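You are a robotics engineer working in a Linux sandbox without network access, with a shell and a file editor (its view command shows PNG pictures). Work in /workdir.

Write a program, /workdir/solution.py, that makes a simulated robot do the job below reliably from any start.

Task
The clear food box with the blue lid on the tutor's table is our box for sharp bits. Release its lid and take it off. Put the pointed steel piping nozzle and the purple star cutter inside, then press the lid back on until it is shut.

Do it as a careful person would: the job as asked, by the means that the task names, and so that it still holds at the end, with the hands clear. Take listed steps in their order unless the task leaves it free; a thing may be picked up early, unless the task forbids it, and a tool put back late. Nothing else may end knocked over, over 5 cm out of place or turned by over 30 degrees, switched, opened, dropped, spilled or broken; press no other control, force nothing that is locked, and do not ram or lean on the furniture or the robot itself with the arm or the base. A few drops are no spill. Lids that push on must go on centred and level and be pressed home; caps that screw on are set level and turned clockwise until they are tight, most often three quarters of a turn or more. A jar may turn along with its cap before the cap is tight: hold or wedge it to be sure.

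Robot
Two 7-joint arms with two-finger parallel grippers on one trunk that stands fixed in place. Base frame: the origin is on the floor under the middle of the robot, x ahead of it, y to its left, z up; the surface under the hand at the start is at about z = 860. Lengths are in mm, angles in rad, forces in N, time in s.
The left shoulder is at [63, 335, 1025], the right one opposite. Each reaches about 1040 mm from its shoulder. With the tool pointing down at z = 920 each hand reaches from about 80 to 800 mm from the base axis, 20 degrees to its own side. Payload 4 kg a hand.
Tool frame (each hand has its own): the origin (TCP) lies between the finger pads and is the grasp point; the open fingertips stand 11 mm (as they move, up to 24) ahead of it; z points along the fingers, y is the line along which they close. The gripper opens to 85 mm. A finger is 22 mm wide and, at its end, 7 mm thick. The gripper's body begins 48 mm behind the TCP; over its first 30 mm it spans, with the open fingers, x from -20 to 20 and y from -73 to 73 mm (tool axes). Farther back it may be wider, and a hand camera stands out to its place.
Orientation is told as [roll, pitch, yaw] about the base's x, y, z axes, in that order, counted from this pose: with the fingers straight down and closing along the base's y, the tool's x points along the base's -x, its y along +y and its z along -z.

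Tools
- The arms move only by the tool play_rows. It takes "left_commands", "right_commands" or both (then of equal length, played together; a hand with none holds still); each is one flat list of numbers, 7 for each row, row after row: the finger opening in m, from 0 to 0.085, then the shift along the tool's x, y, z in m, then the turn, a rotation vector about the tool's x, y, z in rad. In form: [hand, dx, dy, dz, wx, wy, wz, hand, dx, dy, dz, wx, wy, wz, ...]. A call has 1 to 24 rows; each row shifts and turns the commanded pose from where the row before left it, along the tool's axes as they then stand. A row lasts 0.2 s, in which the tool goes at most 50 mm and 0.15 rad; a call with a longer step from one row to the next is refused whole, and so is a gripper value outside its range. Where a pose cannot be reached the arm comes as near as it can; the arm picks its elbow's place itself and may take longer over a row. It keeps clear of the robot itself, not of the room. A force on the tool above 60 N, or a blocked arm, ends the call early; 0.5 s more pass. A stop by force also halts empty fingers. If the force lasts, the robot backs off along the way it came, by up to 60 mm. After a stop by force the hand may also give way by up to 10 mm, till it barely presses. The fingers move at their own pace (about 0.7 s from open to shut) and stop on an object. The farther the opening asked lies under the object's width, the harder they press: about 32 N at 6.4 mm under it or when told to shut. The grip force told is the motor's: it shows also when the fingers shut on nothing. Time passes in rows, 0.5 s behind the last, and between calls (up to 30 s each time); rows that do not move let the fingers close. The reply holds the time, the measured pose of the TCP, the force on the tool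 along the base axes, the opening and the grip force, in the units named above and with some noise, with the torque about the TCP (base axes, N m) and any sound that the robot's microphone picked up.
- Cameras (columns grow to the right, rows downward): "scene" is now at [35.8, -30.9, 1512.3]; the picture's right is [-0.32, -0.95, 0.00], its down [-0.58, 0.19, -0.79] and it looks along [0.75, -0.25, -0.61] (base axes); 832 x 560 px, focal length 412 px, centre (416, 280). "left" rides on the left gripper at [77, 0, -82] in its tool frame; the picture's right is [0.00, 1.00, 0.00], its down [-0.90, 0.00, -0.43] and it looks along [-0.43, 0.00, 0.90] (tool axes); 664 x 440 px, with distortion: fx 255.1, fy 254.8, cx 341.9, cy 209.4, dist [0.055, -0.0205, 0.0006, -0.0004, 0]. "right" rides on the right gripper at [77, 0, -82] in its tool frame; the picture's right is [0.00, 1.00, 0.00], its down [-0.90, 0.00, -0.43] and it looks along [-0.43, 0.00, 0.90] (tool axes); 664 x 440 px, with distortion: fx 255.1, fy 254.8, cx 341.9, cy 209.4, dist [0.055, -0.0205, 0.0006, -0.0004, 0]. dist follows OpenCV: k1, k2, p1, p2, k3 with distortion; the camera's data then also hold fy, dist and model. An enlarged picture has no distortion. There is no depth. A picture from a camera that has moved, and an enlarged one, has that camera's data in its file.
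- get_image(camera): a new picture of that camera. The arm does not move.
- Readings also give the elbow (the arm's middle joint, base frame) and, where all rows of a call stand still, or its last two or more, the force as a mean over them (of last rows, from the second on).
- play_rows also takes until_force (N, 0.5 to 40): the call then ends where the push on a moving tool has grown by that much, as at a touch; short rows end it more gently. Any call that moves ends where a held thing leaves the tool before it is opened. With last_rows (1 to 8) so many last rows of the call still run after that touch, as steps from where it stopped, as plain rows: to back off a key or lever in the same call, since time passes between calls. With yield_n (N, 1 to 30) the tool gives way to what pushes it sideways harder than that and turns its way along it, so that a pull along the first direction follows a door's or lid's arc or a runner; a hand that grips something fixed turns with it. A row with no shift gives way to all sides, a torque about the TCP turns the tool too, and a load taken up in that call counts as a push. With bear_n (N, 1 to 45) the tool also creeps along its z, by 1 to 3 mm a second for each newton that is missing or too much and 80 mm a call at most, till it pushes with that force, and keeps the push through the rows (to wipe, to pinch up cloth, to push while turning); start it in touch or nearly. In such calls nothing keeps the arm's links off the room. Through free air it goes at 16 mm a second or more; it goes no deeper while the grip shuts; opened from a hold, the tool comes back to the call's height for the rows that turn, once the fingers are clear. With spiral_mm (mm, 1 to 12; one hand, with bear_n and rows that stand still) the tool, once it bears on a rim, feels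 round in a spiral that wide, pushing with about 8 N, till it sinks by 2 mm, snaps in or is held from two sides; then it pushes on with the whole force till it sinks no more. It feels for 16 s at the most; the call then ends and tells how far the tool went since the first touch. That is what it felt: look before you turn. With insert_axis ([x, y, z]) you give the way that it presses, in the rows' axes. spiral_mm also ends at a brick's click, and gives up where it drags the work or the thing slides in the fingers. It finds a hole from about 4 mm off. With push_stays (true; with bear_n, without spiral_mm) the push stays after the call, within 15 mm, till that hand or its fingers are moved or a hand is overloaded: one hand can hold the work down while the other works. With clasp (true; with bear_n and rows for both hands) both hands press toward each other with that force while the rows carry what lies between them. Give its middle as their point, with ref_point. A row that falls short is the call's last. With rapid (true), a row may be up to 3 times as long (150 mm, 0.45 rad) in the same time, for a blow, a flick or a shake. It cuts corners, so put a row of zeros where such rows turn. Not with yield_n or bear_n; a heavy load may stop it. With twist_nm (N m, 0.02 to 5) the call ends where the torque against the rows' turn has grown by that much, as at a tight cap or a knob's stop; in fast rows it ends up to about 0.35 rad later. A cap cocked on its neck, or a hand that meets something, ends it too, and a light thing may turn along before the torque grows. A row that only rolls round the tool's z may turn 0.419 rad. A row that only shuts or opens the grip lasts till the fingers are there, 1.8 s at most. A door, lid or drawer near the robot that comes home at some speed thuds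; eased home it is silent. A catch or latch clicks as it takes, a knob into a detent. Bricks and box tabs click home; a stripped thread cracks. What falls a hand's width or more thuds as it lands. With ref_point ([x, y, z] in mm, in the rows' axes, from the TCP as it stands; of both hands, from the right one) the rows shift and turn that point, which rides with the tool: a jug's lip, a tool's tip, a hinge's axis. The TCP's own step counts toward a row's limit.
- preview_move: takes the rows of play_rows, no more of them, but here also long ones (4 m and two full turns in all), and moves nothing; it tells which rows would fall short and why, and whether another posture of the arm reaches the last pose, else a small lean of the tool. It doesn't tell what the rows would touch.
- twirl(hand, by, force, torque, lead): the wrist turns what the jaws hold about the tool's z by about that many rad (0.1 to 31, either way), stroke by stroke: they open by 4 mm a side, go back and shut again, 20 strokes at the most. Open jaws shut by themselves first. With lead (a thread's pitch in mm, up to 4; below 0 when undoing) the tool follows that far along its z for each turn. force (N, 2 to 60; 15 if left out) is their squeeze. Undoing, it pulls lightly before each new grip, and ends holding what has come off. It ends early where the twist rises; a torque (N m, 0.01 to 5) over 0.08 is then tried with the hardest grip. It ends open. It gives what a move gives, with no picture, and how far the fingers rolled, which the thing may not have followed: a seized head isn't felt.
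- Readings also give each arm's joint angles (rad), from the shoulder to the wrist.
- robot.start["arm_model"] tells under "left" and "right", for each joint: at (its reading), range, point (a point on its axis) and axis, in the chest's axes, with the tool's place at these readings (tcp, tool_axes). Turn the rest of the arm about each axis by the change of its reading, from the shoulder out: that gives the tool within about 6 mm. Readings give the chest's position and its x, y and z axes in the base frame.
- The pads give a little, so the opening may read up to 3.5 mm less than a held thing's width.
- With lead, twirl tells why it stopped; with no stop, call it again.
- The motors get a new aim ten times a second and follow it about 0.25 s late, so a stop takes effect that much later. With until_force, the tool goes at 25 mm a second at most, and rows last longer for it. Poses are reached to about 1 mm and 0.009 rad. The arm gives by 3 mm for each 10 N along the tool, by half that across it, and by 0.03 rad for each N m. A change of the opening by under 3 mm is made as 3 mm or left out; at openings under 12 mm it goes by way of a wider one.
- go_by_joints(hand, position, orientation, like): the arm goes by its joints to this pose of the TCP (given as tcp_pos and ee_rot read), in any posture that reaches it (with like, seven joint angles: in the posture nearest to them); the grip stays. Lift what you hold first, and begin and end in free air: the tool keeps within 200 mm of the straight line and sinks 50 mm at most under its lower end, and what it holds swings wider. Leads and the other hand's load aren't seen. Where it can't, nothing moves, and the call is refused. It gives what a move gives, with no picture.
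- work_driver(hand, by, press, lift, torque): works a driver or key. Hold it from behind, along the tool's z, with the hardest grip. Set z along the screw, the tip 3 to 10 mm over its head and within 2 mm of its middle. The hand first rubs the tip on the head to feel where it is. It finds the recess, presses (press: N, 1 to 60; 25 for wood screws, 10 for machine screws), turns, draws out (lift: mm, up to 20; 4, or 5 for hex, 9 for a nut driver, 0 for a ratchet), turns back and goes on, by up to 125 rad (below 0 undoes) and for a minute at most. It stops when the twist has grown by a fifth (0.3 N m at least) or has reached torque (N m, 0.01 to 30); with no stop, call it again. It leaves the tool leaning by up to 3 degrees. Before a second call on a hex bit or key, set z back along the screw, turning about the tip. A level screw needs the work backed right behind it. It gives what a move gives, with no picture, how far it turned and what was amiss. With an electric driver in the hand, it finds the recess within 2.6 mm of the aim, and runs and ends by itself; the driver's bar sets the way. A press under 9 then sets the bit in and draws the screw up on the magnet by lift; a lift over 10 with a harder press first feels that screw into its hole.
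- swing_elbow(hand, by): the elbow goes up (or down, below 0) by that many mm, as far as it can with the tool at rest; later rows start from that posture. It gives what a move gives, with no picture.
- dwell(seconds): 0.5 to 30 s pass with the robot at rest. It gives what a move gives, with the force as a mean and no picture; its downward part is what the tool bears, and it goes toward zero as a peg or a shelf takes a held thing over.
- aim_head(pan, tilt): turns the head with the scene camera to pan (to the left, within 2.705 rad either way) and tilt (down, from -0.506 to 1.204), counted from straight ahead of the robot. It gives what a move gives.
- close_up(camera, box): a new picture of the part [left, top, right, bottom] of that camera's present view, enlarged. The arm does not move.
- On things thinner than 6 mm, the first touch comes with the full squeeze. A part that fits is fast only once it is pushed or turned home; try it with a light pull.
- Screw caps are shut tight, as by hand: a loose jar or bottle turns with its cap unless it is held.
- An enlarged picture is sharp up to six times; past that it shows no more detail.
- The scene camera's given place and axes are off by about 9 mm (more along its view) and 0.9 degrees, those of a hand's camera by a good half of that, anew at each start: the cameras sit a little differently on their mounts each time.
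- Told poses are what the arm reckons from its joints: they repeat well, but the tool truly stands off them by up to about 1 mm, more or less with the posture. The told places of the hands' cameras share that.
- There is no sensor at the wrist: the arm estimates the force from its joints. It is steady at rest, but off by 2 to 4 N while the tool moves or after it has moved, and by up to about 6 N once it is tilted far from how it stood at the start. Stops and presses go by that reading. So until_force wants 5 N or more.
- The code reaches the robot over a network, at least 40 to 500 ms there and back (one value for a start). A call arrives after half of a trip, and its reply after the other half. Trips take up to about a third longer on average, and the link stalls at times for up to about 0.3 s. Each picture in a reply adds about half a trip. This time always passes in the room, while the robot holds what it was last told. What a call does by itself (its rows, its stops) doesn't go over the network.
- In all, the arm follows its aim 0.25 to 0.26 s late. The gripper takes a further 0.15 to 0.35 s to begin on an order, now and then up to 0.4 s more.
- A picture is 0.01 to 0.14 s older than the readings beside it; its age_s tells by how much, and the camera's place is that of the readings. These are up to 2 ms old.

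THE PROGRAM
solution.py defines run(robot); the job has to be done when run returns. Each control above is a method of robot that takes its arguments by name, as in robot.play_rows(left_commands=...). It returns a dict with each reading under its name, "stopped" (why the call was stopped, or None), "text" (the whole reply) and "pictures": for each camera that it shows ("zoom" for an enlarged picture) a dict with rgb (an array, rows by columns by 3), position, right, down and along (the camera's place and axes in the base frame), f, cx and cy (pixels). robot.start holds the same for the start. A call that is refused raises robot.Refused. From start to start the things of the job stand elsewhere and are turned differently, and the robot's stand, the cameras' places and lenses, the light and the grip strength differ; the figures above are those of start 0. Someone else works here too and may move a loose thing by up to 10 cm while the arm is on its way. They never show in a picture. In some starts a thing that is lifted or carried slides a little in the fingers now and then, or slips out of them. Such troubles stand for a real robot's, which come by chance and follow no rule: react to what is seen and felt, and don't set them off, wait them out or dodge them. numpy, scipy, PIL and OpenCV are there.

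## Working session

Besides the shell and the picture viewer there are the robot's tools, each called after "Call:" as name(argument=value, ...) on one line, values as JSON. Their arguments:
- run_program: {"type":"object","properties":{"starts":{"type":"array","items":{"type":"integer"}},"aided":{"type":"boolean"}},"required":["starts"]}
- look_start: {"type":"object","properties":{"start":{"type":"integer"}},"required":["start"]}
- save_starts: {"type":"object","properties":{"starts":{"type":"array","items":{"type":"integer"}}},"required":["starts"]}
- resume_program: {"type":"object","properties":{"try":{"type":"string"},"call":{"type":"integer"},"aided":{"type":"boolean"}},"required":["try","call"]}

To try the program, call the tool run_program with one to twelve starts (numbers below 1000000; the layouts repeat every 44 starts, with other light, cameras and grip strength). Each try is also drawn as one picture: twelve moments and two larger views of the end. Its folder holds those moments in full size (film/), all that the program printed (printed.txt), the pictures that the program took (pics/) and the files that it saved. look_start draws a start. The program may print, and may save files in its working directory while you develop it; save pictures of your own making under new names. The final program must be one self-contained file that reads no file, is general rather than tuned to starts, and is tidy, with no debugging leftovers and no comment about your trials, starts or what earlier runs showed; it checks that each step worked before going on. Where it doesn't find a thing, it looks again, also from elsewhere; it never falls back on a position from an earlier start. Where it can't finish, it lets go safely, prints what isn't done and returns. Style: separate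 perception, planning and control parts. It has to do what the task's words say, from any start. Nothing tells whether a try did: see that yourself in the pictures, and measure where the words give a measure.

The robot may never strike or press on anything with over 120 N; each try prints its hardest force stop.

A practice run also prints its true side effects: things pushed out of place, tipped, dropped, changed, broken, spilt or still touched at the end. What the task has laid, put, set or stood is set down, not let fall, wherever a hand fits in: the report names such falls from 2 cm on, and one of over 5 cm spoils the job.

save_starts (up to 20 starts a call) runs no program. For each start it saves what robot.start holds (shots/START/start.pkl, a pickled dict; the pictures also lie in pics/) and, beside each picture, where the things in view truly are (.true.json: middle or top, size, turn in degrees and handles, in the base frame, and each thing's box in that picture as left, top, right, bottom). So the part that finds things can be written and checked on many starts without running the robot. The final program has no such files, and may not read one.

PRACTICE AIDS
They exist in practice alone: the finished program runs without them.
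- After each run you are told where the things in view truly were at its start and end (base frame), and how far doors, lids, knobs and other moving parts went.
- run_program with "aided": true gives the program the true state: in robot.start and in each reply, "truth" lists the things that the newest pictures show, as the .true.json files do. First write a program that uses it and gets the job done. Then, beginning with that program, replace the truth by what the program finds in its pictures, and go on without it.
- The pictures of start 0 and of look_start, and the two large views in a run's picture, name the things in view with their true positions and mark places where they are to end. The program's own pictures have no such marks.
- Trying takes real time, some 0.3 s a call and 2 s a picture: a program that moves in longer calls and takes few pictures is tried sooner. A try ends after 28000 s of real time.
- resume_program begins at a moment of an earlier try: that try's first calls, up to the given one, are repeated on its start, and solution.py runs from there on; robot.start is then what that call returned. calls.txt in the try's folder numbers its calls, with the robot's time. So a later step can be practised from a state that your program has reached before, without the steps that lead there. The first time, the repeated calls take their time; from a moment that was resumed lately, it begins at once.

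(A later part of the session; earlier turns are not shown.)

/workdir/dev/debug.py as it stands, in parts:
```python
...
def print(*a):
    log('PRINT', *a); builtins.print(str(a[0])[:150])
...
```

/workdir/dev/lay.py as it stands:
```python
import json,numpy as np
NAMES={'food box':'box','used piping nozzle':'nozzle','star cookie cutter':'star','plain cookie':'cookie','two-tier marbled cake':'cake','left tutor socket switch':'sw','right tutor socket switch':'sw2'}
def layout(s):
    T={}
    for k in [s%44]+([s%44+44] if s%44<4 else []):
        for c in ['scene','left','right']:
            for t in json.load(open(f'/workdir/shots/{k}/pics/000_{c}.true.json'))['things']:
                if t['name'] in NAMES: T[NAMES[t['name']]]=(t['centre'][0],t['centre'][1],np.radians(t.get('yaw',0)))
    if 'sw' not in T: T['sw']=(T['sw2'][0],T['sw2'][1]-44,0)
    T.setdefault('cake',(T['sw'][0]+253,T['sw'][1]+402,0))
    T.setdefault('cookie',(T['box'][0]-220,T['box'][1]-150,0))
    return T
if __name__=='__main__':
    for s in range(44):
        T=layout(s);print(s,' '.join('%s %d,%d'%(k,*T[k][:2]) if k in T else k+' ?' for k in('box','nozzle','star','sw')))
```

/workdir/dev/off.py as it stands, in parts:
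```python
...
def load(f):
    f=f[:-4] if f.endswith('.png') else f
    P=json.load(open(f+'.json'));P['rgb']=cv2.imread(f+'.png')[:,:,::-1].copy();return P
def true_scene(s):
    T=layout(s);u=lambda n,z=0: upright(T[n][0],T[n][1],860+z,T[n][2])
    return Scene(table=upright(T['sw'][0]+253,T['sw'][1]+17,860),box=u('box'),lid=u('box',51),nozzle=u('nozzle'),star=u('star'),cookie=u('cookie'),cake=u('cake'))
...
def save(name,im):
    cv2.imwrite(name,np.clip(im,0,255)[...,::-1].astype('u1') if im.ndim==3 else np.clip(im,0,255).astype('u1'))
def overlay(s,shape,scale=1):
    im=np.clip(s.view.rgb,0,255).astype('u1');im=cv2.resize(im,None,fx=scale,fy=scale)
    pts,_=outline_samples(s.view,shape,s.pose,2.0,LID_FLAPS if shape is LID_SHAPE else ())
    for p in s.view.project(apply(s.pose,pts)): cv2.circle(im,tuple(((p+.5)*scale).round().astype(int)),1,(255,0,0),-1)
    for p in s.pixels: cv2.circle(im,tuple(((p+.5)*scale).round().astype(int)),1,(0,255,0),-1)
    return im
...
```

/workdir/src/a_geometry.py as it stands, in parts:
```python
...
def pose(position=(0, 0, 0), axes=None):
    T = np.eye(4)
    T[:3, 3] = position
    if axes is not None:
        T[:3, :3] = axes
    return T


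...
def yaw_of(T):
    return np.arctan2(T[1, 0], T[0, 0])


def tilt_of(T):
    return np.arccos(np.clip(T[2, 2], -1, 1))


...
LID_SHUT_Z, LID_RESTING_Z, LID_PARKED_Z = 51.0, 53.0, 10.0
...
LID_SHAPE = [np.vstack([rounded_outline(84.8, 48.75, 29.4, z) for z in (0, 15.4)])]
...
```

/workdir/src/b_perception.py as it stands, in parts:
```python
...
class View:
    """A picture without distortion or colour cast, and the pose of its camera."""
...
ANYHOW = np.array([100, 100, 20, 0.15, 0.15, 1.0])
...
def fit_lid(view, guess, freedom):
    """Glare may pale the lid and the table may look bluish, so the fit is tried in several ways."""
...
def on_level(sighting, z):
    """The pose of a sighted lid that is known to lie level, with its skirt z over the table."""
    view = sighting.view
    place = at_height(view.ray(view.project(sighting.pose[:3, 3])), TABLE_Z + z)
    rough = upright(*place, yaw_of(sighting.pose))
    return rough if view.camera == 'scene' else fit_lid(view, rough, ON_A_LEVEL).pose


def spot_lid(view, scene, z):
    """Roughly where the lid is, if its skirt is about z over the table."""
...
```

View /tmp/m2.png

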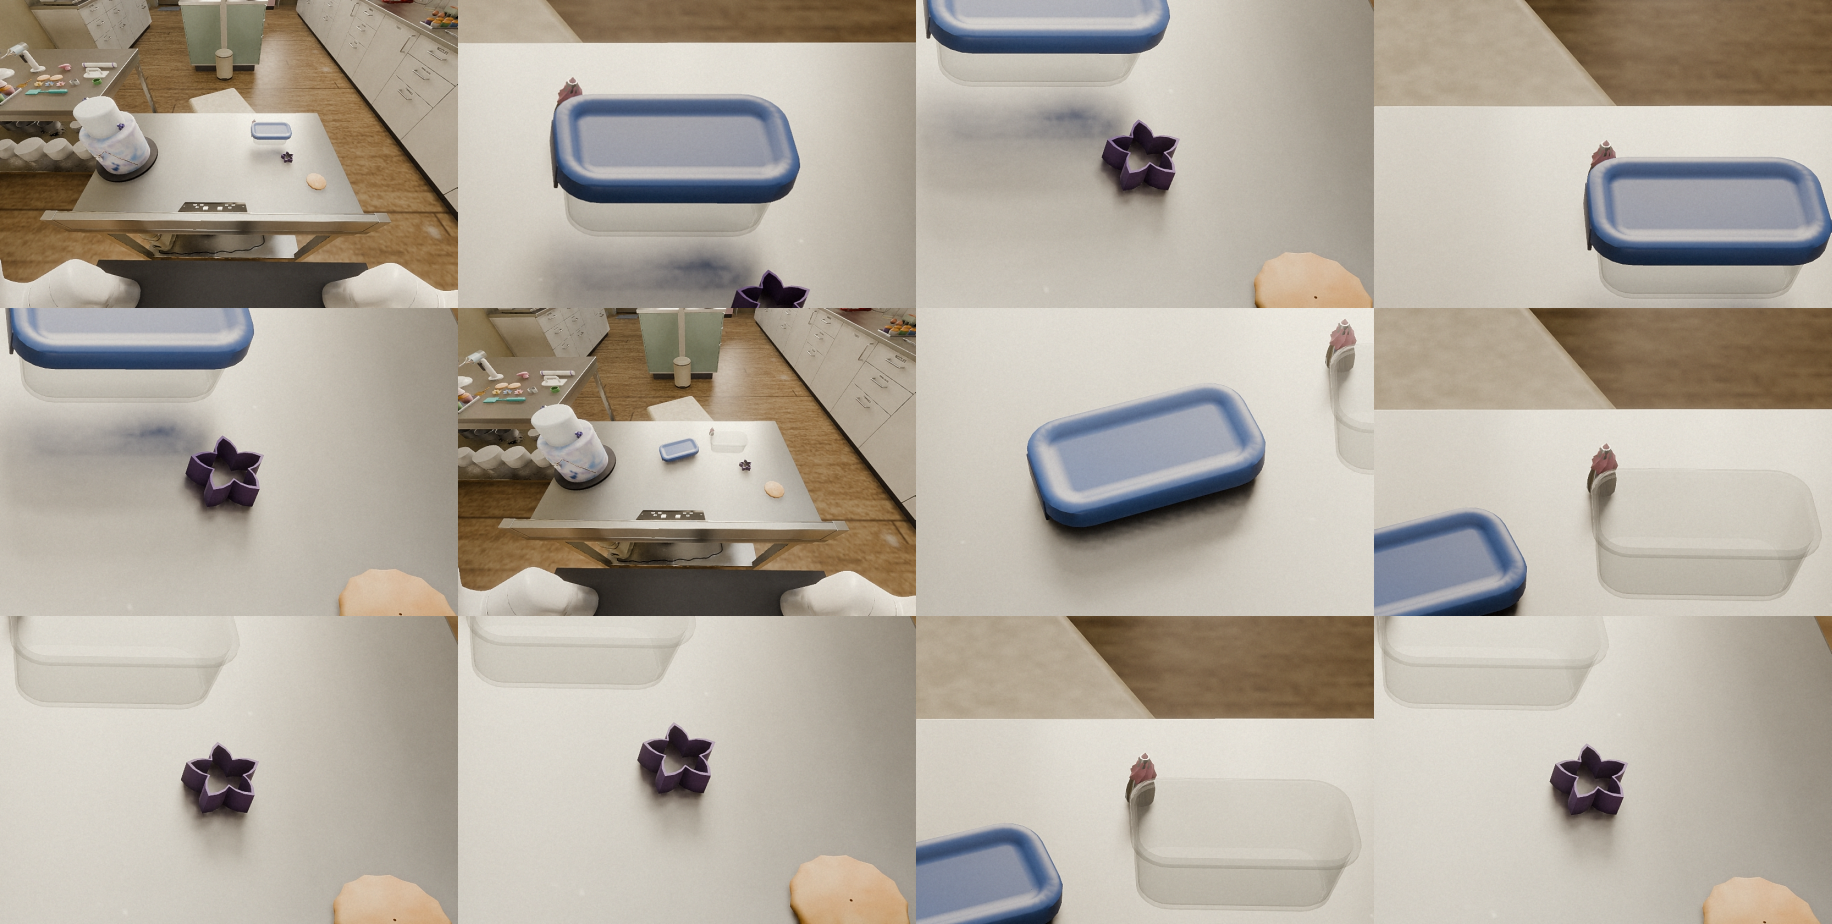

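```bash
cd /workdir && cat off.py dev/off.py 2>/dev/null | head -80; cat runs/085_start7008/pics/104_zoom.json; echo; sed -n '1,/^class Eyes/p' src/b_perception.py | sed -n 1,420p
```

```text
import sys,json,glob,pickle,time
sys.path.insert(0,'/workdir/dev')
for _f in sorted(glob.glob('/workdir/src/[a-z]_*.py')): exec(compile(open(_f).read(),_f,'exec'))
from lay import layout
np.set_printoptions(suppress=True,precision=2,linewidth=170)
def load(f):
    f=f[:-4] if f.endswith('.png') else f
    P=json.load(open(f+'.json'));P['rgb']=cv2.imread(f+'.png')[:,:,::-1].copy();return P
def true_scene(s):
    T=layout(s);u=lambda n,z=0: upright(T[n][0],T[n][1],860+z,T[n][2])
    return Scene(table=upright(T['sw'][0]+253,T['sw'][1]+17,860),box=u('box'),lid=u('box',51),nozzle=u('nozzle'),star=u('star'),cookie=u('cookie'),cake=u('cake'))
def start_of(f): return int(f.split('_start')[1].split('/')[0].split('_')[0])
def save(name,im):
    cv2.imwrite(name,np.clip(im,0,255)[...,::-1].astype('u1') if im.ndim==3 else np.clip(im,0,255).astype('u1'))
def overlay(s,shape,scale=1):
    im=np.clip(s.view.rgb,0,255).astype('u1');im=cv2.resize(im,None,fx=scale,fy=scale)
    pts,_=outline_samples(s.view,shape,s.pose,2.0,LID_FLAPS if shape is LID_SHAPE else ())
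    for p in s.view.project(apply(s.pose,pts)): cv2.circle(im,tuple(((p+.5)*scale).round().astype(int)),1,(255,0,0),-1)
    for p in s.pixels: cv2.circle(im,tuple(((p+.5)*scale).round().astype(int)),1,(0,255,0),-1)
    return im
def mount(*v): return nudge(np.array(v)/[1,1,1,1000,1000,1000])
{"position": [28.8, -0.2, 1491.7], "right": [-0.0017, -1.0, 0.0], "down": [-0.7697, 0.0013, -0.6385], "along": [0.6385, -0.0011, -0.7697], "f": 1996.5, "cx": 502.4, "cy": 399.1, "age_s": 0.127}


# =====================================================================================
# Perception
# =====================================================================================

class View:
    """A picture without distortion or colour cast, and the pose of its camera."""

    def __init__(self, camera, picture, mount, table, likely_cast=(1, 1, 1)):
        self.camera = camera
        self.f = float(picture['f'])
        self.centre = np.array([picture['cx'], picture['cy']]) - 0.5
        self.rgb = np.asarray(picture['rgb'], np.float32)
        if picture.get('dist') is not None:
            ideal = np.array([[self.f, 0, self.centre[0]], [0, self.f, self.centre[1]], [0, 0, 1]])
            lens = ideal.copy()
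            lens[1, 1] = picture.get('fy', self.f)
            maps = cv2.initUndistortRectifyMap(lens, np.array(picture['dist'], float), None, ideal,
                                               self.rgb.shape[1::-1], cv2.CV_32FC1)
            self.rgb = cv2.remap(self.rgb, *maps, cv2.INTER_LINEAR, borderMode=cv2.BORDER_REPLICATE)
        self.size = np.array(self.rgb.shape[1::-1])
        axes = np.column_stack([picture['right'], picture['down'], picture['along']])
        self.told = pose(picture['position'], Rotation.from_matrix(axes).as_matrix())
        self.pose = self.told @ mount
        self.cast = self.colour_cast(table, np.float32(likely_cast))
        self.rgb = np.minimum(self.rgb / self.cast, 255 / self.cast.max())  # Glare stays white.
        logs = np.log(cv2.GaussianBlur(self.rgb, (0, 0), 0.7) + 15)
        self.red = logs[..., 0] - logs[..., 1]
        self.blue = logs[..., 2] - logs[..., 1]

    def colour_cast(self, table, likely):
        """The tint of the grey table top."""
        grid = cuboid(np.linspace(-0.7, 0.9, 70) * TABLE_HALF[0],
                      np.linspace(-0.8, 0.8, 120) * TABLE_HALF[1], [0])
        colours = self.sample(self.rgb, apply(table, grid)[None])[0] + 1
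        tints = colours / colours[:, 1:2]
        grey = (colours[:, 1] > 70) & (colours.max(1) < 250) & (np.abs(np.log(tints / likely)).max(1) < 0.17)
        return np.median(tints[grey], 0) if grey.sum() > 20 else likely

    def pixels(self, in_camera):
        return self.centre + self.f * in_camera[..., :2] / np.maximum(in_camera[..., 2:], 1.0)

    def project(self, points):
        return self.pixels(apply(inverse(self.pose), points))

    def shows(self, points):
        pixels = self.project(points)
        return ((pixels >= 0) & (pixels < self.size - 1)).all(-1)

    def ray(self, pixel):
        direction = self.pose[:3, :3] @ np.r_[(pixel - self.centre) / self.f, 1]
        return self.pose[:3, 3], direction / np.linalg.norm(direction)

    def sample(self, image, points):
        pixels = self.project(points).astype(np.float32)
        return cv2.remap(image, pixels[..., 0], pixels[..., 1], cv2.INTER_LINEAR)

    def mask(self, shape, T):
        """Where a shape at this pose lies in the picture."""
        mask = np.zeros(self.rgb.shape[:2], np.float32)
        for part in shape:
            part = apply(inverse(self.pose) @ T, part)
            if (part[:, 2] > 20).any():
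                pixels = np.clip(self.pixels(part[part[:, 2] > 20]), -1e4, 1e4)
                cv2.fillConvexPoly(mask, cv2.convexHull(pixels.round().astype(np.int32)), 1.0)
        return mask


def ramp(values, low, high):
    return np.clip((values - low) / (high - low), 0, 1).astype(np.float32)


def lid_colour(view):
    return ramp(view.blue - view.red, 0.05, 0.14) * ramp(view.red, 0.0, -0.03)


def star_colour(view):
    return (ramp(view.blue, 0.05, 0.18) * ramp(view.red, -0.02, 0.04)
            * ramp(view.blue - view.red, -0.03, 0.04))


def icing_colour(view):
    return (ramp(view.red, 0.04, 0.15) * ramp(view.blue, -0.04, 0.02)
            * ramp(view.red - view.blue, 0.0, 0.06) * ramp(view.rgb[..., 0], 40, 70))


def tan_colour(view):
    return ramp(view.red - view.blue, 0.04, 0.12) * ramp(view.blue, -0.005, -0.035)


def dark_colour(view):
    return ramp(view.rgb.max(-1), 120, 70)


def centroid(image):
    moments = cv2.moments(image)
    return np.array([moments['m10'], moments['m01']]) / max(moments['m00'], 1e-6)


def plane_grid(half, step):
    xs, ys = (np.arange(-int(h / step), int(h / step) + 1) * step for h in half)
    return np.stack([*np.meshgrid(xs, ys, indexing='ij'), np.zeros((len(xs), len(ys)))], -1)


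def patch_scores(view, colour, table, z, outline, bands, step, yaw=0.0, strictness=1.0):
    """For each place on the table, how well a colour fills an outline at height z and ends there.

    bands are two ranges of distance from the outline: the one to be filled and the one to be free.
    strictness is how much the second counts against the first.
    """
    grid = plane_grid(TABLE_HALF + 100, step)
    chart = view.sample(colour, apply(table @ shift(z=z), grid))
    cells = plane_grid([np.hypot(*outline[:2]) + bands[1][1]] * 2, step)
    distance = rounded_distance(apply(turn(z=-yaw), cells), *outline)
    inside, outside = ((distance >= low) & (distance <= high) for low, high in bands)
    kernel = (inside / inside.sum() - strictness * outside / outside.sum()).astype(np.float32)
    on_table = rounded_distance(grid, *TABLE_HALF, 0) < 25 - 0.8 * outline[1]
    return on_table * cv2.filter2D(chart, -1, kernel, borderType=cv2.BORDER_CONSTANT)


def peaks(scores, table, step, least, count=1):
    """The best few places that score at least so much, as poses on the table."""
    grid = plane_grid(TABLE_HALF + 100, step)
    places = []
    while len(places) < count and scores.max() >= least:
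        top = grid[scores >= scores.max() - 1e-3]
        place = top[len(top) // 2]
        places.append(table @ shift(*place))
        scores = np.where(np.linalg.norm(grid - place, axis=-1) < 50, 0, scores)
    return places


def find_table(view, guess):
    """The table top, from where it ends against the wooden floor."""
    step = 5.0
    grid = plane_grid(TABLE_HALF + 350, step)
    cells = plane_grid(TABLE_HALF + 60, step)
    distance = rounded_distance(cells, *TABLE_HALF, 0)
    free_edges = cells[..., 0] > 100 - TABLE_HALF[0]
    kernel = (np.sign(distance) * (np.abs(distance) < 50) * free_edges).astype(np.float32)
    floor = ramp(view.red - view.blue, 0.12, 0.3)
    found = []
    for yaw in np.radians(np.arange(-20, 20.1, 0.5)):
        frame = guess @ turn(z=yaw)
        scores = cv2.filter2D(view.sample(floor, apply(frame, grid)), -1, kernel,
                              borderType=cv2.BORDER_CONSTANT) / (kernel > 0).sum()
        found.append((scores.max(), frame @ shift(*grid.reshape(-1, 3)[scores.argmax()])))
    score, table = max(found, key=lambda entry: entry[0])
    return table if score > 0.25 else None


def find_cake(view, table):
    """The cake, by its black board and the bluish tier on it."""
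    board = patch_scores(view, dark_colour(view), table, 12, (122,) * 3, [(-18, -3), (6, 22)], 3.0)
    bluish = ramp(view.blue - view.red, 0.03, 0.1)
    tier = patch_scores(view, bluish, table, 70, (95,) * 3, [(-95, -10), (100, 110)], 3.0)
    samples = partial(outline_samples, view, CAKE_SHAPE[:1], covers=CAKE_SHAPE[1:])
    for rough in peaks(board * ramp(tier, 0, 0.3), table, 3.0, 0.1):
        return fit_outline(view, -view.rgb.mean(-1), samples, rough, ON_A_LEVEL, 20.0).pose
    return None


def find_cookie(view, table):
    scores = patch_scores(view, tan_colour(view), table, 6, (35,) * 3, [(-35, -4), (6, 16)], 2.0, strictness=3)
    return next(iter(peaks(scores, table, 2.0, 0.42)), None)


def off_cake(view, scene):
    if scene.cake is None:
        return np.float32(1)
    return 1 - view.mask(CAKE_SHAPE[1:], scene.cake)


def along_polygon(corners, spacing):
    """Evenly spaced points round a polygon, and the number of the side that each lies on."""
    sides = np.roll(corners, -1, 0) - corners
    ends = np.r_[0, np.cumsum(np.linalg.norm(sides, axis=1))]
    along = np.arange(spacing / 2, ends[-1], spacing)
    side = np.searchsorted(ends, along) - 1
    return corners[side] + sides[side] * ((along - ends[side]) / np.diff(ends)[side])[:, None], side


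def outline_samples(view, shape, T, spacing=2.0, covers=()):
    """Points of a shape that lie on its outline in the picture, and the outline's normals there.

    covers are further parts that only hide some of the outline.
    """
    to_camera = inverse(view.pose) @ T
    hulls = []
    for part in (*shape, *covers):
        pixels = view.pixels(apply(to_camera, part))
        order = cv2.convexHull(pixels.astype(np.float32), returnPoints=False)[:, 0]
        sides = np.roll(pixels[order], -1, 0) - pixels[order]
        normals = sides[:, ::-1] * [1, -1] / (np.linalg.norm(sides, axis=1, keepdims=True) + 1e-9)
        hulls.append((part[order], normals, (pixels[order] * normals).sum(1)))
    all_points, all_normals = [], []
    for corners, normals, _ in hulls[:len(shape)]:
        points, side = along_polygon(corners, spacing)
        just_outside = view.pixels(apply(to_camera, points)) + 0.3 * normals[side]
        free = np.all([(just_outside @ n.T - d).max(1) > 0 for _, n, d in hulls], 0)
        all_points.append(points[free])
        all_normals.append(normals[side][free])
    return np.vstack(all_points), np.vstack(all_normals)


def profiles(image, pixels, normals, offsets):
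    """The image along each normal; not a number outside the picture."""
    grid = (pixels[:, None] + offsets[:, None] * normals[:, None]).astype(np.float32)
    return cv2.remap(image, grid[..., 0], grid[..., 1], cv2.INTER_LINEAR, borderValue=np.nan)


def steepest_fall(image, pixels, normals, reach):
    """How far out along each normal the image falls most steeply, and how steeply."""
    offsets = np.arange(-reach - 1, reach + 1.01, 0.5)
    values = profiles(image, pixels, normals, offsets)
    fall = np.nan_to_num(values[:, :-2] - values[:, 2:])
    peak = fall[:, 1:-1].argmax(1) + 1
    before, top, after = (fall[np.arange(len(peak)), peak + k] for k in (-1, 0, 1))
    fine = np.clip((after - before) / np.maximum(2 * top - before - after, 1e-6), -2, 2)
    return offsets[peak + 1] + 0.25 * fine, top


@dataclass
class Sighting:
    """A shape fitted to a picture: its pose, and the outline points that support it."""
    view: View
    pose: np.ndarray
    points: np.ndarray
    normals: np.ndarray
    pixels: np.ndarray
    support: float


ON_A_LEVEL = np.array([100, 100, 1e-3, 1e-5, 1e-5, 1.0])
ANYHOW = np.array([100, 100, 20, 0.15, 0.15, 1.0])
UNTURNED = np.array([100, 100, 20, 0.15, 0.15, 1e-5])


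def fit_outline(view, image, samples, guess, freedom, reach):
    """Move a thing from a guess, as far as freedom lets it, until its outline lies on the edges.

    samples gives the outline's points and normals for a pose; the image falls along the normals.
    """
    T = guess
    scale = view.f / np.linalg.norm(view.pose[:3, 3] - guess[:3, 3])
    for span in np.maximum(np.array([1, 1, 0.6, 0.35, 0.2, 0, 0]) * reach * scale, max(2.0, 1.5 * scale)):
        points, normals = samples(T)
        to_camera = inverse(view.pose) @ T
        local = apply(to_camera, points)
        pixels, depth = view.pixels(local), np.maximum(local[:, 2:], 1.0)
        offsets, fall = steepest_fall(image, pixels, normals, span)
        edge = fall > max(3.0, 0.3 * np.percentile(fall, 85))
        slope = np.column_stack([normals, -(normals * local[:, :2] / depth).sum(1)])
        slope = slope * view.f / depth @ to_camera[:3, :3]
        jacobian = np.hstack([slope, np.cross(points, slope)])
        strayed, step = step_of(inverse(guess) @ T), np.zeros(6)
        for width in (span, span / 2, span / 3, span / 4):
            weights = edge / (1 + ((offsets - jacobian @ step) / width) ** 2) ** 2
            step = np.linalg.solve(jacobian.T @ (jacobian * weights[:, None]) + np.diag(freedom ** -2),
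                                   jacobian.T @ (weights * offsets) - strayed / freedom ** 2)
        T = T @ nudge(step)
    good = edge & (np.abs(offsets - jacobian @ step) < max(1.0, scale))
    found = pixels + offsets[:, None] * normals
    return Sighting(view, T, points[good], normals[good], found[good], good.mean())


def fit_lid(view, guess, freedom):
    """Glare may pale the lid and the table may look bluish, so the fit is tried in several ways."""
    blueness = cv2.GaussianBlur(np.maximum(view.rgb[..., 2] - view.rgb[..., 0], -3), (0, 0), 0.7)
    pale, deep = (level * np.tanh(blueness / level) for level in (22, 60))
    samples = partial(outline_samples, view, LID_SHAPE, covers=LID_FLAPS)
    roughs = [fit_outline(view, image, samples, guess, freedom, reach).pose
              for image, reach in ((pale, 12.0), (deep, 12.0), (pale, 4.0))]
    return max((fit_outline(view, deep, samples, rough, freedom, 2.0) for rough in roughs),
               key=lambda sighting: sighting.support)


def on_level(sighting, z):
    """The pose of a sighted lid that is known to lie level, with its skirt z over the table."""
    view = sighting.view
    place = at_height(view.ray(view.project(sighting.pose[:3, 3])), TABLE_Z + z)
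    rough = upright(*place, yaw_of(sighting.pose))
    return rough if view.camera == 'scene' else fit_lid(view, rough, ON_A_LEVEL).pose


def spot_lid(view, scene, z):
    """Roughly where the lid is, if its skirt is about z over the table."""
    blue = lid_colour(view) * off_cake(view, scene)
    yaws = np.radians(np.arange(0, 180, 6))
    scores = [patch_scores(view, blue, scene.table, z + 10, (85, 49, 29), [(-49, -3), (6, 26)], 4.0, yaw)
              for yaw in yaws]
    best = np.argmax(np.max(scores, (1, 2)))
    places = peaks(scores[best], scene.table, 4.0, 0.3)
    return places[0] @ upright(0, 0, z, yaws[best]) if places else None


def line_chart(view, frame, half, step):
    """The fine lines in a level plane, as complex numbers with twice their normal's angle.

    Faint lines count as much as strong ones, and dark or coloured things do not count.
    """
    grey = view.rgb.mean(-1)
    plain = (grey > 0.4 * np.percentile(grey, 70)) & (np.abs(view.red - view.blue) < 0.15)
    plain = cv2.erode(plain.astype(np.float32), np.ones((7, 7)))
    places = apply(frame, plane_grid(half, step))
    scale = view.f / np.linalg.norm(view.pose[:3, 3] - frame[:3, 3])
    lightness = cv2.GaussianBlur(np.log(grey + 15), (0, 0), max(0.7, 0.5 * step * scale))
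    along_x, along_y = np.gradient(view.sample(lightness, places), step)
    slope = along_x + 1j * along_y
    return slope ** 2 / (np.abs(slope) ** 2 + 0.006 ** 2) * view.sample(plain, places)


def band_scores(chart, outline, width, step, yaw):
    """For each place, how well lines run along a band inside an outline, and not just outside it."""
    distance = rounded_distance(apply(turn(z=-yaw), plane_grid([92, 92], step)), *outline)
    band = ramp(distance, 1, -0.5) * ramp(distance, -width - 1, -width + 0.5)
    beyond = (distance > 2) & (distance < 6)
    along_x, along_y = np.gradient(distance, step)
    kernel = (along_x + 1j * along_y) ** 2 * (band / band.sum() - 0.5 * beyond / beyond.sum())
    return sum(cv2.matchTemplate(part(chart).astype(np.float32), part(kernel).astype(np.float32), cv2.TM_CCORR)
               for part in (np.real, np.imag))


def spot_box(view, guess, reach, swing, step):
    """The clear box within reach and swing of a guess, by the lines of its flange, and a score."""
    chart = line_chart(view, guess @ shift(z=FLANGE_Z), [reach + 92] * 2, step)
    places = plane_grid([reach] * 2, step)
    best = guess, 0.0
    for yaw in np.linspace(-swing, swing, 2 * int(swing * 50 / step) + 1):
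        scores = band_scores(chart, FLANGE, FLANGE_WIDTH, step, yaw)
        if scores.max() > best[1]:
            best = guess @ upright(*places.reshape(-1, 3)[scores.argmax()], yaw), scores.max()
    return best


def spot_stars(view, scene, least, count=1):
    """The places that look most like the star. From straight above only its thin rim is purple."""
    purple = cv2.dilate(star_colour(view) * off_cake(view, scene), np.ones((3, 3)))
    scores = patch_scores(view, purple, scene.table, STAR_HEIGHT / 2, (27,) * 3, [(-27, -2), (10, 22)], 2.0)
    return peaks(scores, scene.table, 2.0, least, count)


def fit_star(view, rough, shape):
    """Turn a shape until it covers the purple blob near a rough pose best, then fit its outline."""
    around = view.mask([cuboid([-45, 45], [-45, 45], [0, 40])], rough)
    contours = cv2.findContours((star_colour(view) * around > 0.4).astype(np.uint8),
                                cv2.RETR_EXTERNAL, cv2.CHAIN_APPROX_SIMPLE)[0]
    blob = cv2.drawContours(np.zeros_like(around), contours, -1, 1.0, cv2.FILLED)
    middle = at_height(view.ray(centroid(blob)), rough[2, 3] + np.vstack(shape)[:, 2].mean())
    guesses = [upright(*middle[:2], rough[2, 3], yaw) for yaw in np.radians(np.arange(0, 180, 6))]
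    guess = min(guesses, key=lambda T: np.abs(view.mask(shape, T) - blob).sum())
    purple = 100 * np.clip(view.blue, 0, 0.35) * ramp(view.red, -0.2, -0.08)
    return fit_outline(view, purple, partial(outline_samples, view, shape, spacing=1.5), guess, ON_A_LEVEL, 4.0)


def spot_icings(view, scene, least, count=1):
    """The rays to what looks most like the pink icing on the nozzle. The star's reflection can look pink too."""
    pink = icing_colour(view) * off_cake(view, scene)
    if scene.star is not None:
        pink *= 1 - 0.5 * view.mask([cuboid([-25, 25], [-25, 25], [-35, 20])], scene.star)
    scores = patch_scores(view, pink, scene.table, 22, (8,) * 3, [(-8, 0), (14, 24)], 2.0)
    return [view.ray(icing_middle(view, place)) for place in peaks(scores, scene.table, 2.0, least, count)]


def icing_middle(view, place):
    """The middle of the icing's outline.

    Bright light leaves only a trace of its colour; a trace that is dim is its reflection in the table.
    """
    near, around = (view.mask([cuboid([-half, half], [-half, half], [8, 36])], place) > 0 for half in (18, 30))
    light, red, blue = (cv2.GaussianBlur(image, (0, 0), 1) - np.median(image[around])
                        for image in (view.rgb[..., 0], view.red, view.blue))
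    pink = near & (red > np.where(light > 0, 0.04, 0.12)) & (blue > -0.02)
    count, patches, facts, _ = cv2.connectedComponentsWithStats(np.uint8(pink))
    if count == 1:
        return view.project(place[:3, 3] + ICING_Z * UP)
    areas = facts[1:, cv2.CC_STAT_AREA]
    outline = cv2.convexHull(cv2.findNonZero(np.uint8(np.r_[False, areas > 0.1 * areas.max()][patches])))
    return centroid(cv2.fillConvexPoly(np.zeros(patches.shape, np.float32), outline, 1.0))


def lying_nozzle(view, icing):
    """The pose of a nozzle on its side, turned about its icing until the steel's outline lies on edges."""
    grey = cv2.GaussianBlur(np.log(view.rgb.mean(-1) + 15), (0, 0), 1.0)
    reach = max(1.0, view.f / np.linalg.norm(view.pose[:3, 3] - icing))

    def support(T):
        points, normals = outline_samples(view, LYING_STEEL, T, 1.5, LYING_ICING)
        pixels = view.project(apply(T, points))
        falls = [steepest_fall(image, pixels, normals, reach)[1] for image in (grey, -grey)]
        return np.tanh(np.maximum(*falls) / 0.06).mean()

    under = icing - LYING_ICING_Z * UP
    return max((upright(*under, yaw) @ shift(x=-LYING_ICING_X) for yaw in np.radians(np.arange(0, 360, 2))),
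               key=support)


def at_height(ray, z):
    origin, direction = ray
    return origin + direction * (z - origin[2]) / direction[2]


def meeting_point(rays):
    """The point nearest to all rays, and how far it lies from the farthest."""
    across = [np.eye(3) - np.outer(direction, direction) for _, direction in rays]
    point = np.linalg.lstsq(sum(across), sum(a @ ray[0] for a, ray in zip(across, rays)), rcond=None)[0]
    return point, max(np.linalg.norm(a @ (point - ray[0])) for a, ray in zip(across, rays))


def solve_mount(sightings, lid, lid_spread, mount_spread, pixel_spread=1.0):
    """How a camera truly sits on its mount, from its sightings of the shut lid.

    Returns the mount's correction, the lid's pose and the misfit in pixels.
    """
    spread = np.r_[mount_spread, lid_spread, np.tile([0.3] * 3 + [0.002] * 3, len(sightings))]

    def unpack(values):
        values = values * spread
        return nudge(values[:6]), lid @ upright(*values[6:8], 0, values[8]), values[9:].reshape(-1, 6)
```

```bash
cd /workdir && sed -n '/^class Eyes/,/^class Tracker/p' src/b_perception.py; cat dev/debug.py; cat dev/state.py; cat build.sh
```

```text
class Eyes:
    """Takes pictures and finds the things in them: roughly in a wide one, then in an enlarged one."""

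    def __init__(self, body, scene):
        self.body, self.scene = body, scene
        self.mounts = {camera: np.eye(4) for camera in ('scene', *HANDS)}

    def look(self, camera):
        picture = self.body.call('get_image', camera=camera)['pictures'][camera]
        return View(camera, picture, self.mounts[camera], self.scene.table)

    def enlarge(self, view, T, half_sizes):
        """A close-up of a block around a pose."""
        pixels = view.project(apply(T, cuboid(*[(-half, half) for half in half_sizes])))
        low, high = pixels.min(0), pixels.max(0)
        half = view.size * np.clip(((high - low) / view.size).max() / 2, 1 / 12, 1 / 2)
        if half[0] > 0.4 * view.size[0]:
            return view
        middle = np.clip((low + high) / 2, half, view.size - half)
        box = [int(round(edge)) for edge in (*(middle - half), *(middle + half))]
        picture = self.body.call('close_up', camera=view.camera, box=box)['pictures']['zoom']
        return View(view.camera, picture, self.mounts[view.camera], self.scene.table, view.cast)

    def lid(self, view, z, freedom):
        """A sighting of the lid, whose skirt is about z over the table, or None."""
        guesses = [T for T in (self.scene.lid, spot_lid(view, self.scene, z)) if T is not None]
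        if not guesses:
            return None
        blue = lid_colour(view) * off_cake(view, self.scene) + 0.05
        rough = max((fit_lid(view, guess, freedom) for guess in guesses),
                    key=lambda fit: fit.support * (blue * view.mask(LID_SHAPE, fit.pose)).sum()).pose
        sighting = fit_lid(self.enlarge(view, raised(rough, 5), (105, 65, 15)), rough, freedom)
        plausible = -25 < sighting.pose[2, 3] - TABLE_Z < 110 and tilt_of(sighting.pose) < 0.9
        return sighting if plausible and sighting.support > 0.5 else None

    def box(self, view, last):
        """The pose of the open box, where it last was unless it shows better nearby, or None."""
        around = self.enlarge(view, raised(last, RIM_Z), (200, 170, 0))
        here, here_score = spot_box(around, last, 6, 0.06, 1.0)
        there, there_score = spot_box(around, last, 120, 0.7, 1.0)
        if there_score > max(0.29, 1.2 * here_score):
            here = there
        elif here_score < 0.22:
            return None
        return spot_box(self.enlarge(view, raised(here, RIM_Z), (94, 58, 0)), here, 3, 0.035, 0.25)[0]

    def star(self, view, ground_along):
        """The pose of the star and whether it is tipped, or None. ground_along tells what it rests on."""
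        for rough in spot_stars(view, self.scene, 0.03, 3):
            near = self.enlarge(view, raised(rough, 20), (45, 45, 20))
            for place in spot_stars(near, self.scene, 0.08):
                ray = near.ray(near.project(place[:3, 3] + STAR_HEIGHT / 2 * UP))
                ground = TABLE_Z + ground_along(ray)
                place = upright(*at_height(ray, ground + STAR_HEIGHT / 2)[:2], ground)
                flat, tipped = (fit_star(near, place, shape) for shape in (STAR_SHAPE, TIPPED_STAR_SHAPE))
                best = max(flat, tipped, key=lambda sighting: sighting.support)
                if best.support > 0.4:
                    return best.pose, best is tipped
        return None

    def icing(self, view):
        """A close-up of the nozzle and the ray to its icing, or None."""
        doubtful = None
        for rough in spot_icings(view, self.scene, 0.05, 3):
            near = self.enlarge(view, pose(at_height(rough, TABLE_Z + 22)), (42, 42, 10))
            for ray in spot_icings(near, self.scene, 0.55):
                return near, ray
            for ray in spot_icings(near, self.scene, 0.33):
                doubtful = doubtful or (near, ray)
        return doubtful


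class Tracker:


# ---- development only
import builtins, time, traceback, sys
np.set_printoptions(suppress=True, precision=1, linewidth=200)
_log = open('log.txt', 'w')
_clock = [0.0]
def log(*a): builtins.print('%6.1f' % _clock[0], *a, file=_log, flush=True)
def print(*a):
    log('PRINT', *a); builtins.print(str(a[0])[:150])
def fmt(T):
    if T is None: return 'None'
    return '(%.1f %.1f %.1f y%.1f t%.1f)' % (*T[:3, 3], np.degrees(yaw_of(T)), np.degrees(tilt_of(T)))
_truth = {}
_NAMES = {'food box': 'box', 'used piping nozzle': 'nozzle', 'star cookie cutter': 'star', 'lid': 'lid'}
_ncall = [0]
_call = Body.call
def call(self, control, **kw):
    reply = _call(self, control, **kw); _clock[0] = reply.get('clock', _clock[0]); _ncall[0] += 1
    T = reply.get('truth')
    if T:
        for t in (T.get('things', T) if isinstance(T, dict) else T):
            if t['name'] in _NAMES: _truth[_NAMES[t['name']]] = (t['centre'], t.get('yaw'), t.get('tilt'), round(_clock[0]))
    h = kw.get('hand') or next((x for x in HANDS if x + '_commands' in kw), None)
    extra = [l for l in reply['text'].split('\n') if not l.startswith(('left_', 'right_', 'chest', 'head ', 'clock', 'stopped')) and 'allow a turn' not in l and l.strip()]
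    if h:
        log('   #%d' % _ncall[0], control[:4], h[0], len(kw.get(h + '_commands', [])) // 7, {k: v for k, v in kw.items() if k in ('until_force', 'bear_n')} or '', reply[h + '_tcp_pos'], reply[h + '_ee_rot'], 'F', reply[h + '_contact_force'], 'M', reply[h + '_moment'], 'gap', reply[h + '_finger_gap'], ('STOP ' + reply['stopped'][:90]) if reply['stopped'] else '', [e[:120] for e in extra] or '')
    return reply
Body.call = call
def wrap(cls, name, show=None):
    f = getattr(cls, name)
    def g(self, *a, **k):
        if show is None: log('>>', name, *[x for x in a if isinstance(x, str)], '#%d' % _ncall[0])
        r = f(self, *a, **k)
        if show: show(self, r, *a, **k)
        return r
    setattr(cls, name, g)
for _n in 'hook_lid seat_lid open_box make_room take_lid park_lid lay_lid_down put_lid_on press_lid slide prepare_route set_aside put_in let_go search survey set_down'.split(): wrap(Job, _n)
wrap(Tracker, 'locate', lambda s, r, name, view: log(' = ', name, view.camera, r and fmt(getattr(s.scene, name)), 'TIPPED' if name in s.scene.tipped else '', 'truth', _truth.get(name)))
wrap(Tracker, 'lid_in_hand', lambda s, r, hand, grip: log(' =  in hand', step_of(grip @ inverse(r)) * [1, 1, 1, 57.3, 57.3, 57.3], fmt(s.body.tool(hand) @ inverse(r)), _truth.get('lid')))
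wrap(Job, 'begin', lambda s, r, *a, **k: log(' -  plan', r.hand, 'cost %.1f' % r.cost, fmt(r.spot), r.postures[0].round(2).tolist(), s.body.posture(r.hand).round(2).tolist()))
_solve = solve_mount
def solve_mount(*a, **k):
    r = _solve(*a, **k); log(' =  mount', step_of(r[0]) * [1, 1, 1, 1000, 1000, 1000], fmt(r[1]), 'misfit %.2f' % r[2], [round(float(s.support), 2) for s in a[0]], _truth.get('lid')); return r
_fit = fit_outline
_spot_box = spot_box
def spot_box(*a):
    r = _spot_box(*a); _supports.append(round(float(r[1]), 2)); return r
def fit_outline(view, image, shape, *a, **k):
    r = _fit(view, image, shape, *a, **k); _supports.append(round(float(r.support), 2)); return r
_supports = []
for _n in ('lid', 'box', 'star'):
    def _show(s, r, *a, _n=_n, **k):
        log('      fit', _n, _supports[-3:]); _supports.clear()
    wrap(Eyes, _n, _show)
_meet = meeting_point
def meeting_point(rays):
    r = _meet(rays); log('      icing', r[0], '%.1f' % r[1]); return r
import pickle, copy
_meta = []
_vinit = View.__init__
def _vi(self, camera, picture, *a):
    _vinit(self, camera, picture, *a); self.key = int(np.asarray(picture['rgb']).astype(np.int64).sum())
    if _meta and _open[0]: _meta[-1]['zoom_keys'].append(self.key)
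View.__init__ = _vi
_open = [False]
def _record(kind, eyes, view, **kw):
    sc = eyes.scene
    _meta.append(dict(kind=kind, key=view.key, zoom_keys=[], camera=view.camera, told=view.told, f=view.f, mount=eyes.mounts[view.camera], scene=dict(vars(sc)), truth=copy.deepcopy(_truth), t=_clock[0], **kw))
    pickle.dump(_meta, open('meta.pkl', 'wb'))
for _n in ('lid', 'box', 'star', 'icing'):
    def _mk(_n, f):
        def g(self, view, *a):
            _record(_n, self, view, args=a if _n != 'star' else (0,)); _open[0] = True
            try: return f(self, view, *a)
            finally:
                _open[0] = False; pickle.dump(_meta, open('meta.pkl', 'wb'))
        return g
    setattr(Eyes, _n, _mk(_n, getattr(Eyes, _n)))
_run = run
def run(robot):
    t = time.process_time()
    try: _run(robot)
    except BaseException:
        log(traceback.format_exc()); raise
    log('END cpu %.0f calls %d' % (time.process_time() - t, _ncall[0]))
"""state.py run time: code that rebuilds the job's knowledge at that time, for resume_program"""
import pickle,sys,numpy as np
M=pickle.load(open('/workdir/runs/%s/meta.pkl'%sys.argv[1],'rb')); t=float(sys.argv[2])
m={x['camera']:x['mount'].tolist() for x in M}
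S=[x for x in M if x['t']<=t+.1][-1]['scene']
print('''
def restored(robot, boxed=(), lid_shut=False, holding=None):
    job=Job(robot); job.tracker.unmeasured=[]; job.body.sounds=[] if lid_shut else ['pop']; job.scene.boxed=frozenset(boxed)
    job.eyes.mounts.update({k:np.array(v) for k,v in %r.items()})
    for k,v in %r.items(): setattr(job.scene,k,np.array(v))
    job.scene.tipped=%r
    for h in HANDS: job.body.openings[h]=0 if h==holding else round(job.body.gap(h))
    return job
'''%(m,{k:v.tolist() for k,v in S.items() if isinstance(v,np.ndarray)},S['tipped']))
#!/bin/bash
cd /workdir
cat src/[a-z]_*.py > solution.py
[ "$1" = final ] || cat dev/debug.py "$@" >> solution.py
python -m py_compile solution.py
```

```bash
cd /workdir && cat > /tmp/t1.py <<'EOF'
from off import *
P='runs/085_start7008/pics/'
S=true_scene(7008)
ims=[]
for w,z in [('103_scene','104_zoom'),('133_scene','134_zoom'),('161_scene','162_zoom'),('195_scene','196_zoom'),('224_scene','225_zoom'),('277_scene','278_zoom')]:
    V=View('scene',load(P+w),np.eye(4),S.table)
    Z=View('scene',load(P+z),np.eye(4),S.table,V.cast)
    g=spot_lid(V,S,20)
    r=fit_lid(V,g,ANYHOW)
    s=fit_lid(Z,r.pose,ANYHOW)
    lv=fit_lid(Z,on_level(s,LID_PARKED_Z),np.array([100,100,20,1e-5,1e-5,1.]))
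    f=lambda s:'%s yaw %.1f tilt %.3f sup %.2f'%(s.pose[:3,3],np.degrees(yaw_of(s.pose)),tilt_of(s.pose),s.support)
    print(w,f(r),'|',f(s),'|',f(lv))
    ims.append(overlay(s,LID_SHAPE))
save('/tmp/m2.png',cv2.resize(np.vstack([np.hstack(ims[:3]),np.hstack(ims[3:])]),None,fx=.7,fy=.7))
EOF
./py /tmp/t1.py
```

```text
103_scene [601.4   34.55 880.6 ] yaw 113.0 tilt 0.061 sup 0.95 | [587.77  31.86 894.53] yaw 110.2 tilt 0.076 sup 0.84 | [593.09  32.55 891.99] yaw 110.0 tilt 0.000 sup 0.78
133_scene [595.57  37.32 881.16] yaw 112.6 tilt 0.079 sup 0.96 | [583.55  34.33 893.41] yaw 108.7 tilt 0.075 sup 0.85 | [587.79  34.91 892.05] yaw 108.5 tilt 0.000 sup 0.81
161_scene [597.16  37.17 879.21] yaw 112.1 tilt 0.074 sup 0.93 | [583.52  34.21 893.55] yaw 108.6 tilt 0.073 sup 0.86 | [587.78  34.89 892.04] yaw 108.5 tilt 0.000 sup 0.80
195_scene [599.46  35.85 882.96] yaw 113.2 tilt 0.073 sup 0.96 | [589.    32.89 893.86] yaw 109.6 tilt 0.075 sup 0.85 | [593.66  33.57 892.03] yaw 109.4 tilt 0.000 sup 0.80
224_scene [602.72  36.17 880.43] yaw 112.4 tilt 0.073 sup 0.96 | [590.07  33.16 893.62] yaw 108.5 tilt 0.074 sup 0.84 | [594.52  33.76 892.04] yaw 108.4 tilt 0.000 sup 0.78
277_scene [570.91  30.26 873.34] yaw 113.4 tilt 0.052 sup 0.82 | [562.23  28.86 885.75] yaw 113.3 tilt 0.162 sup 0.90 | [634.1   21.74 811.08] yaw 113.3 tilt 0.000 sup 0.77
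```

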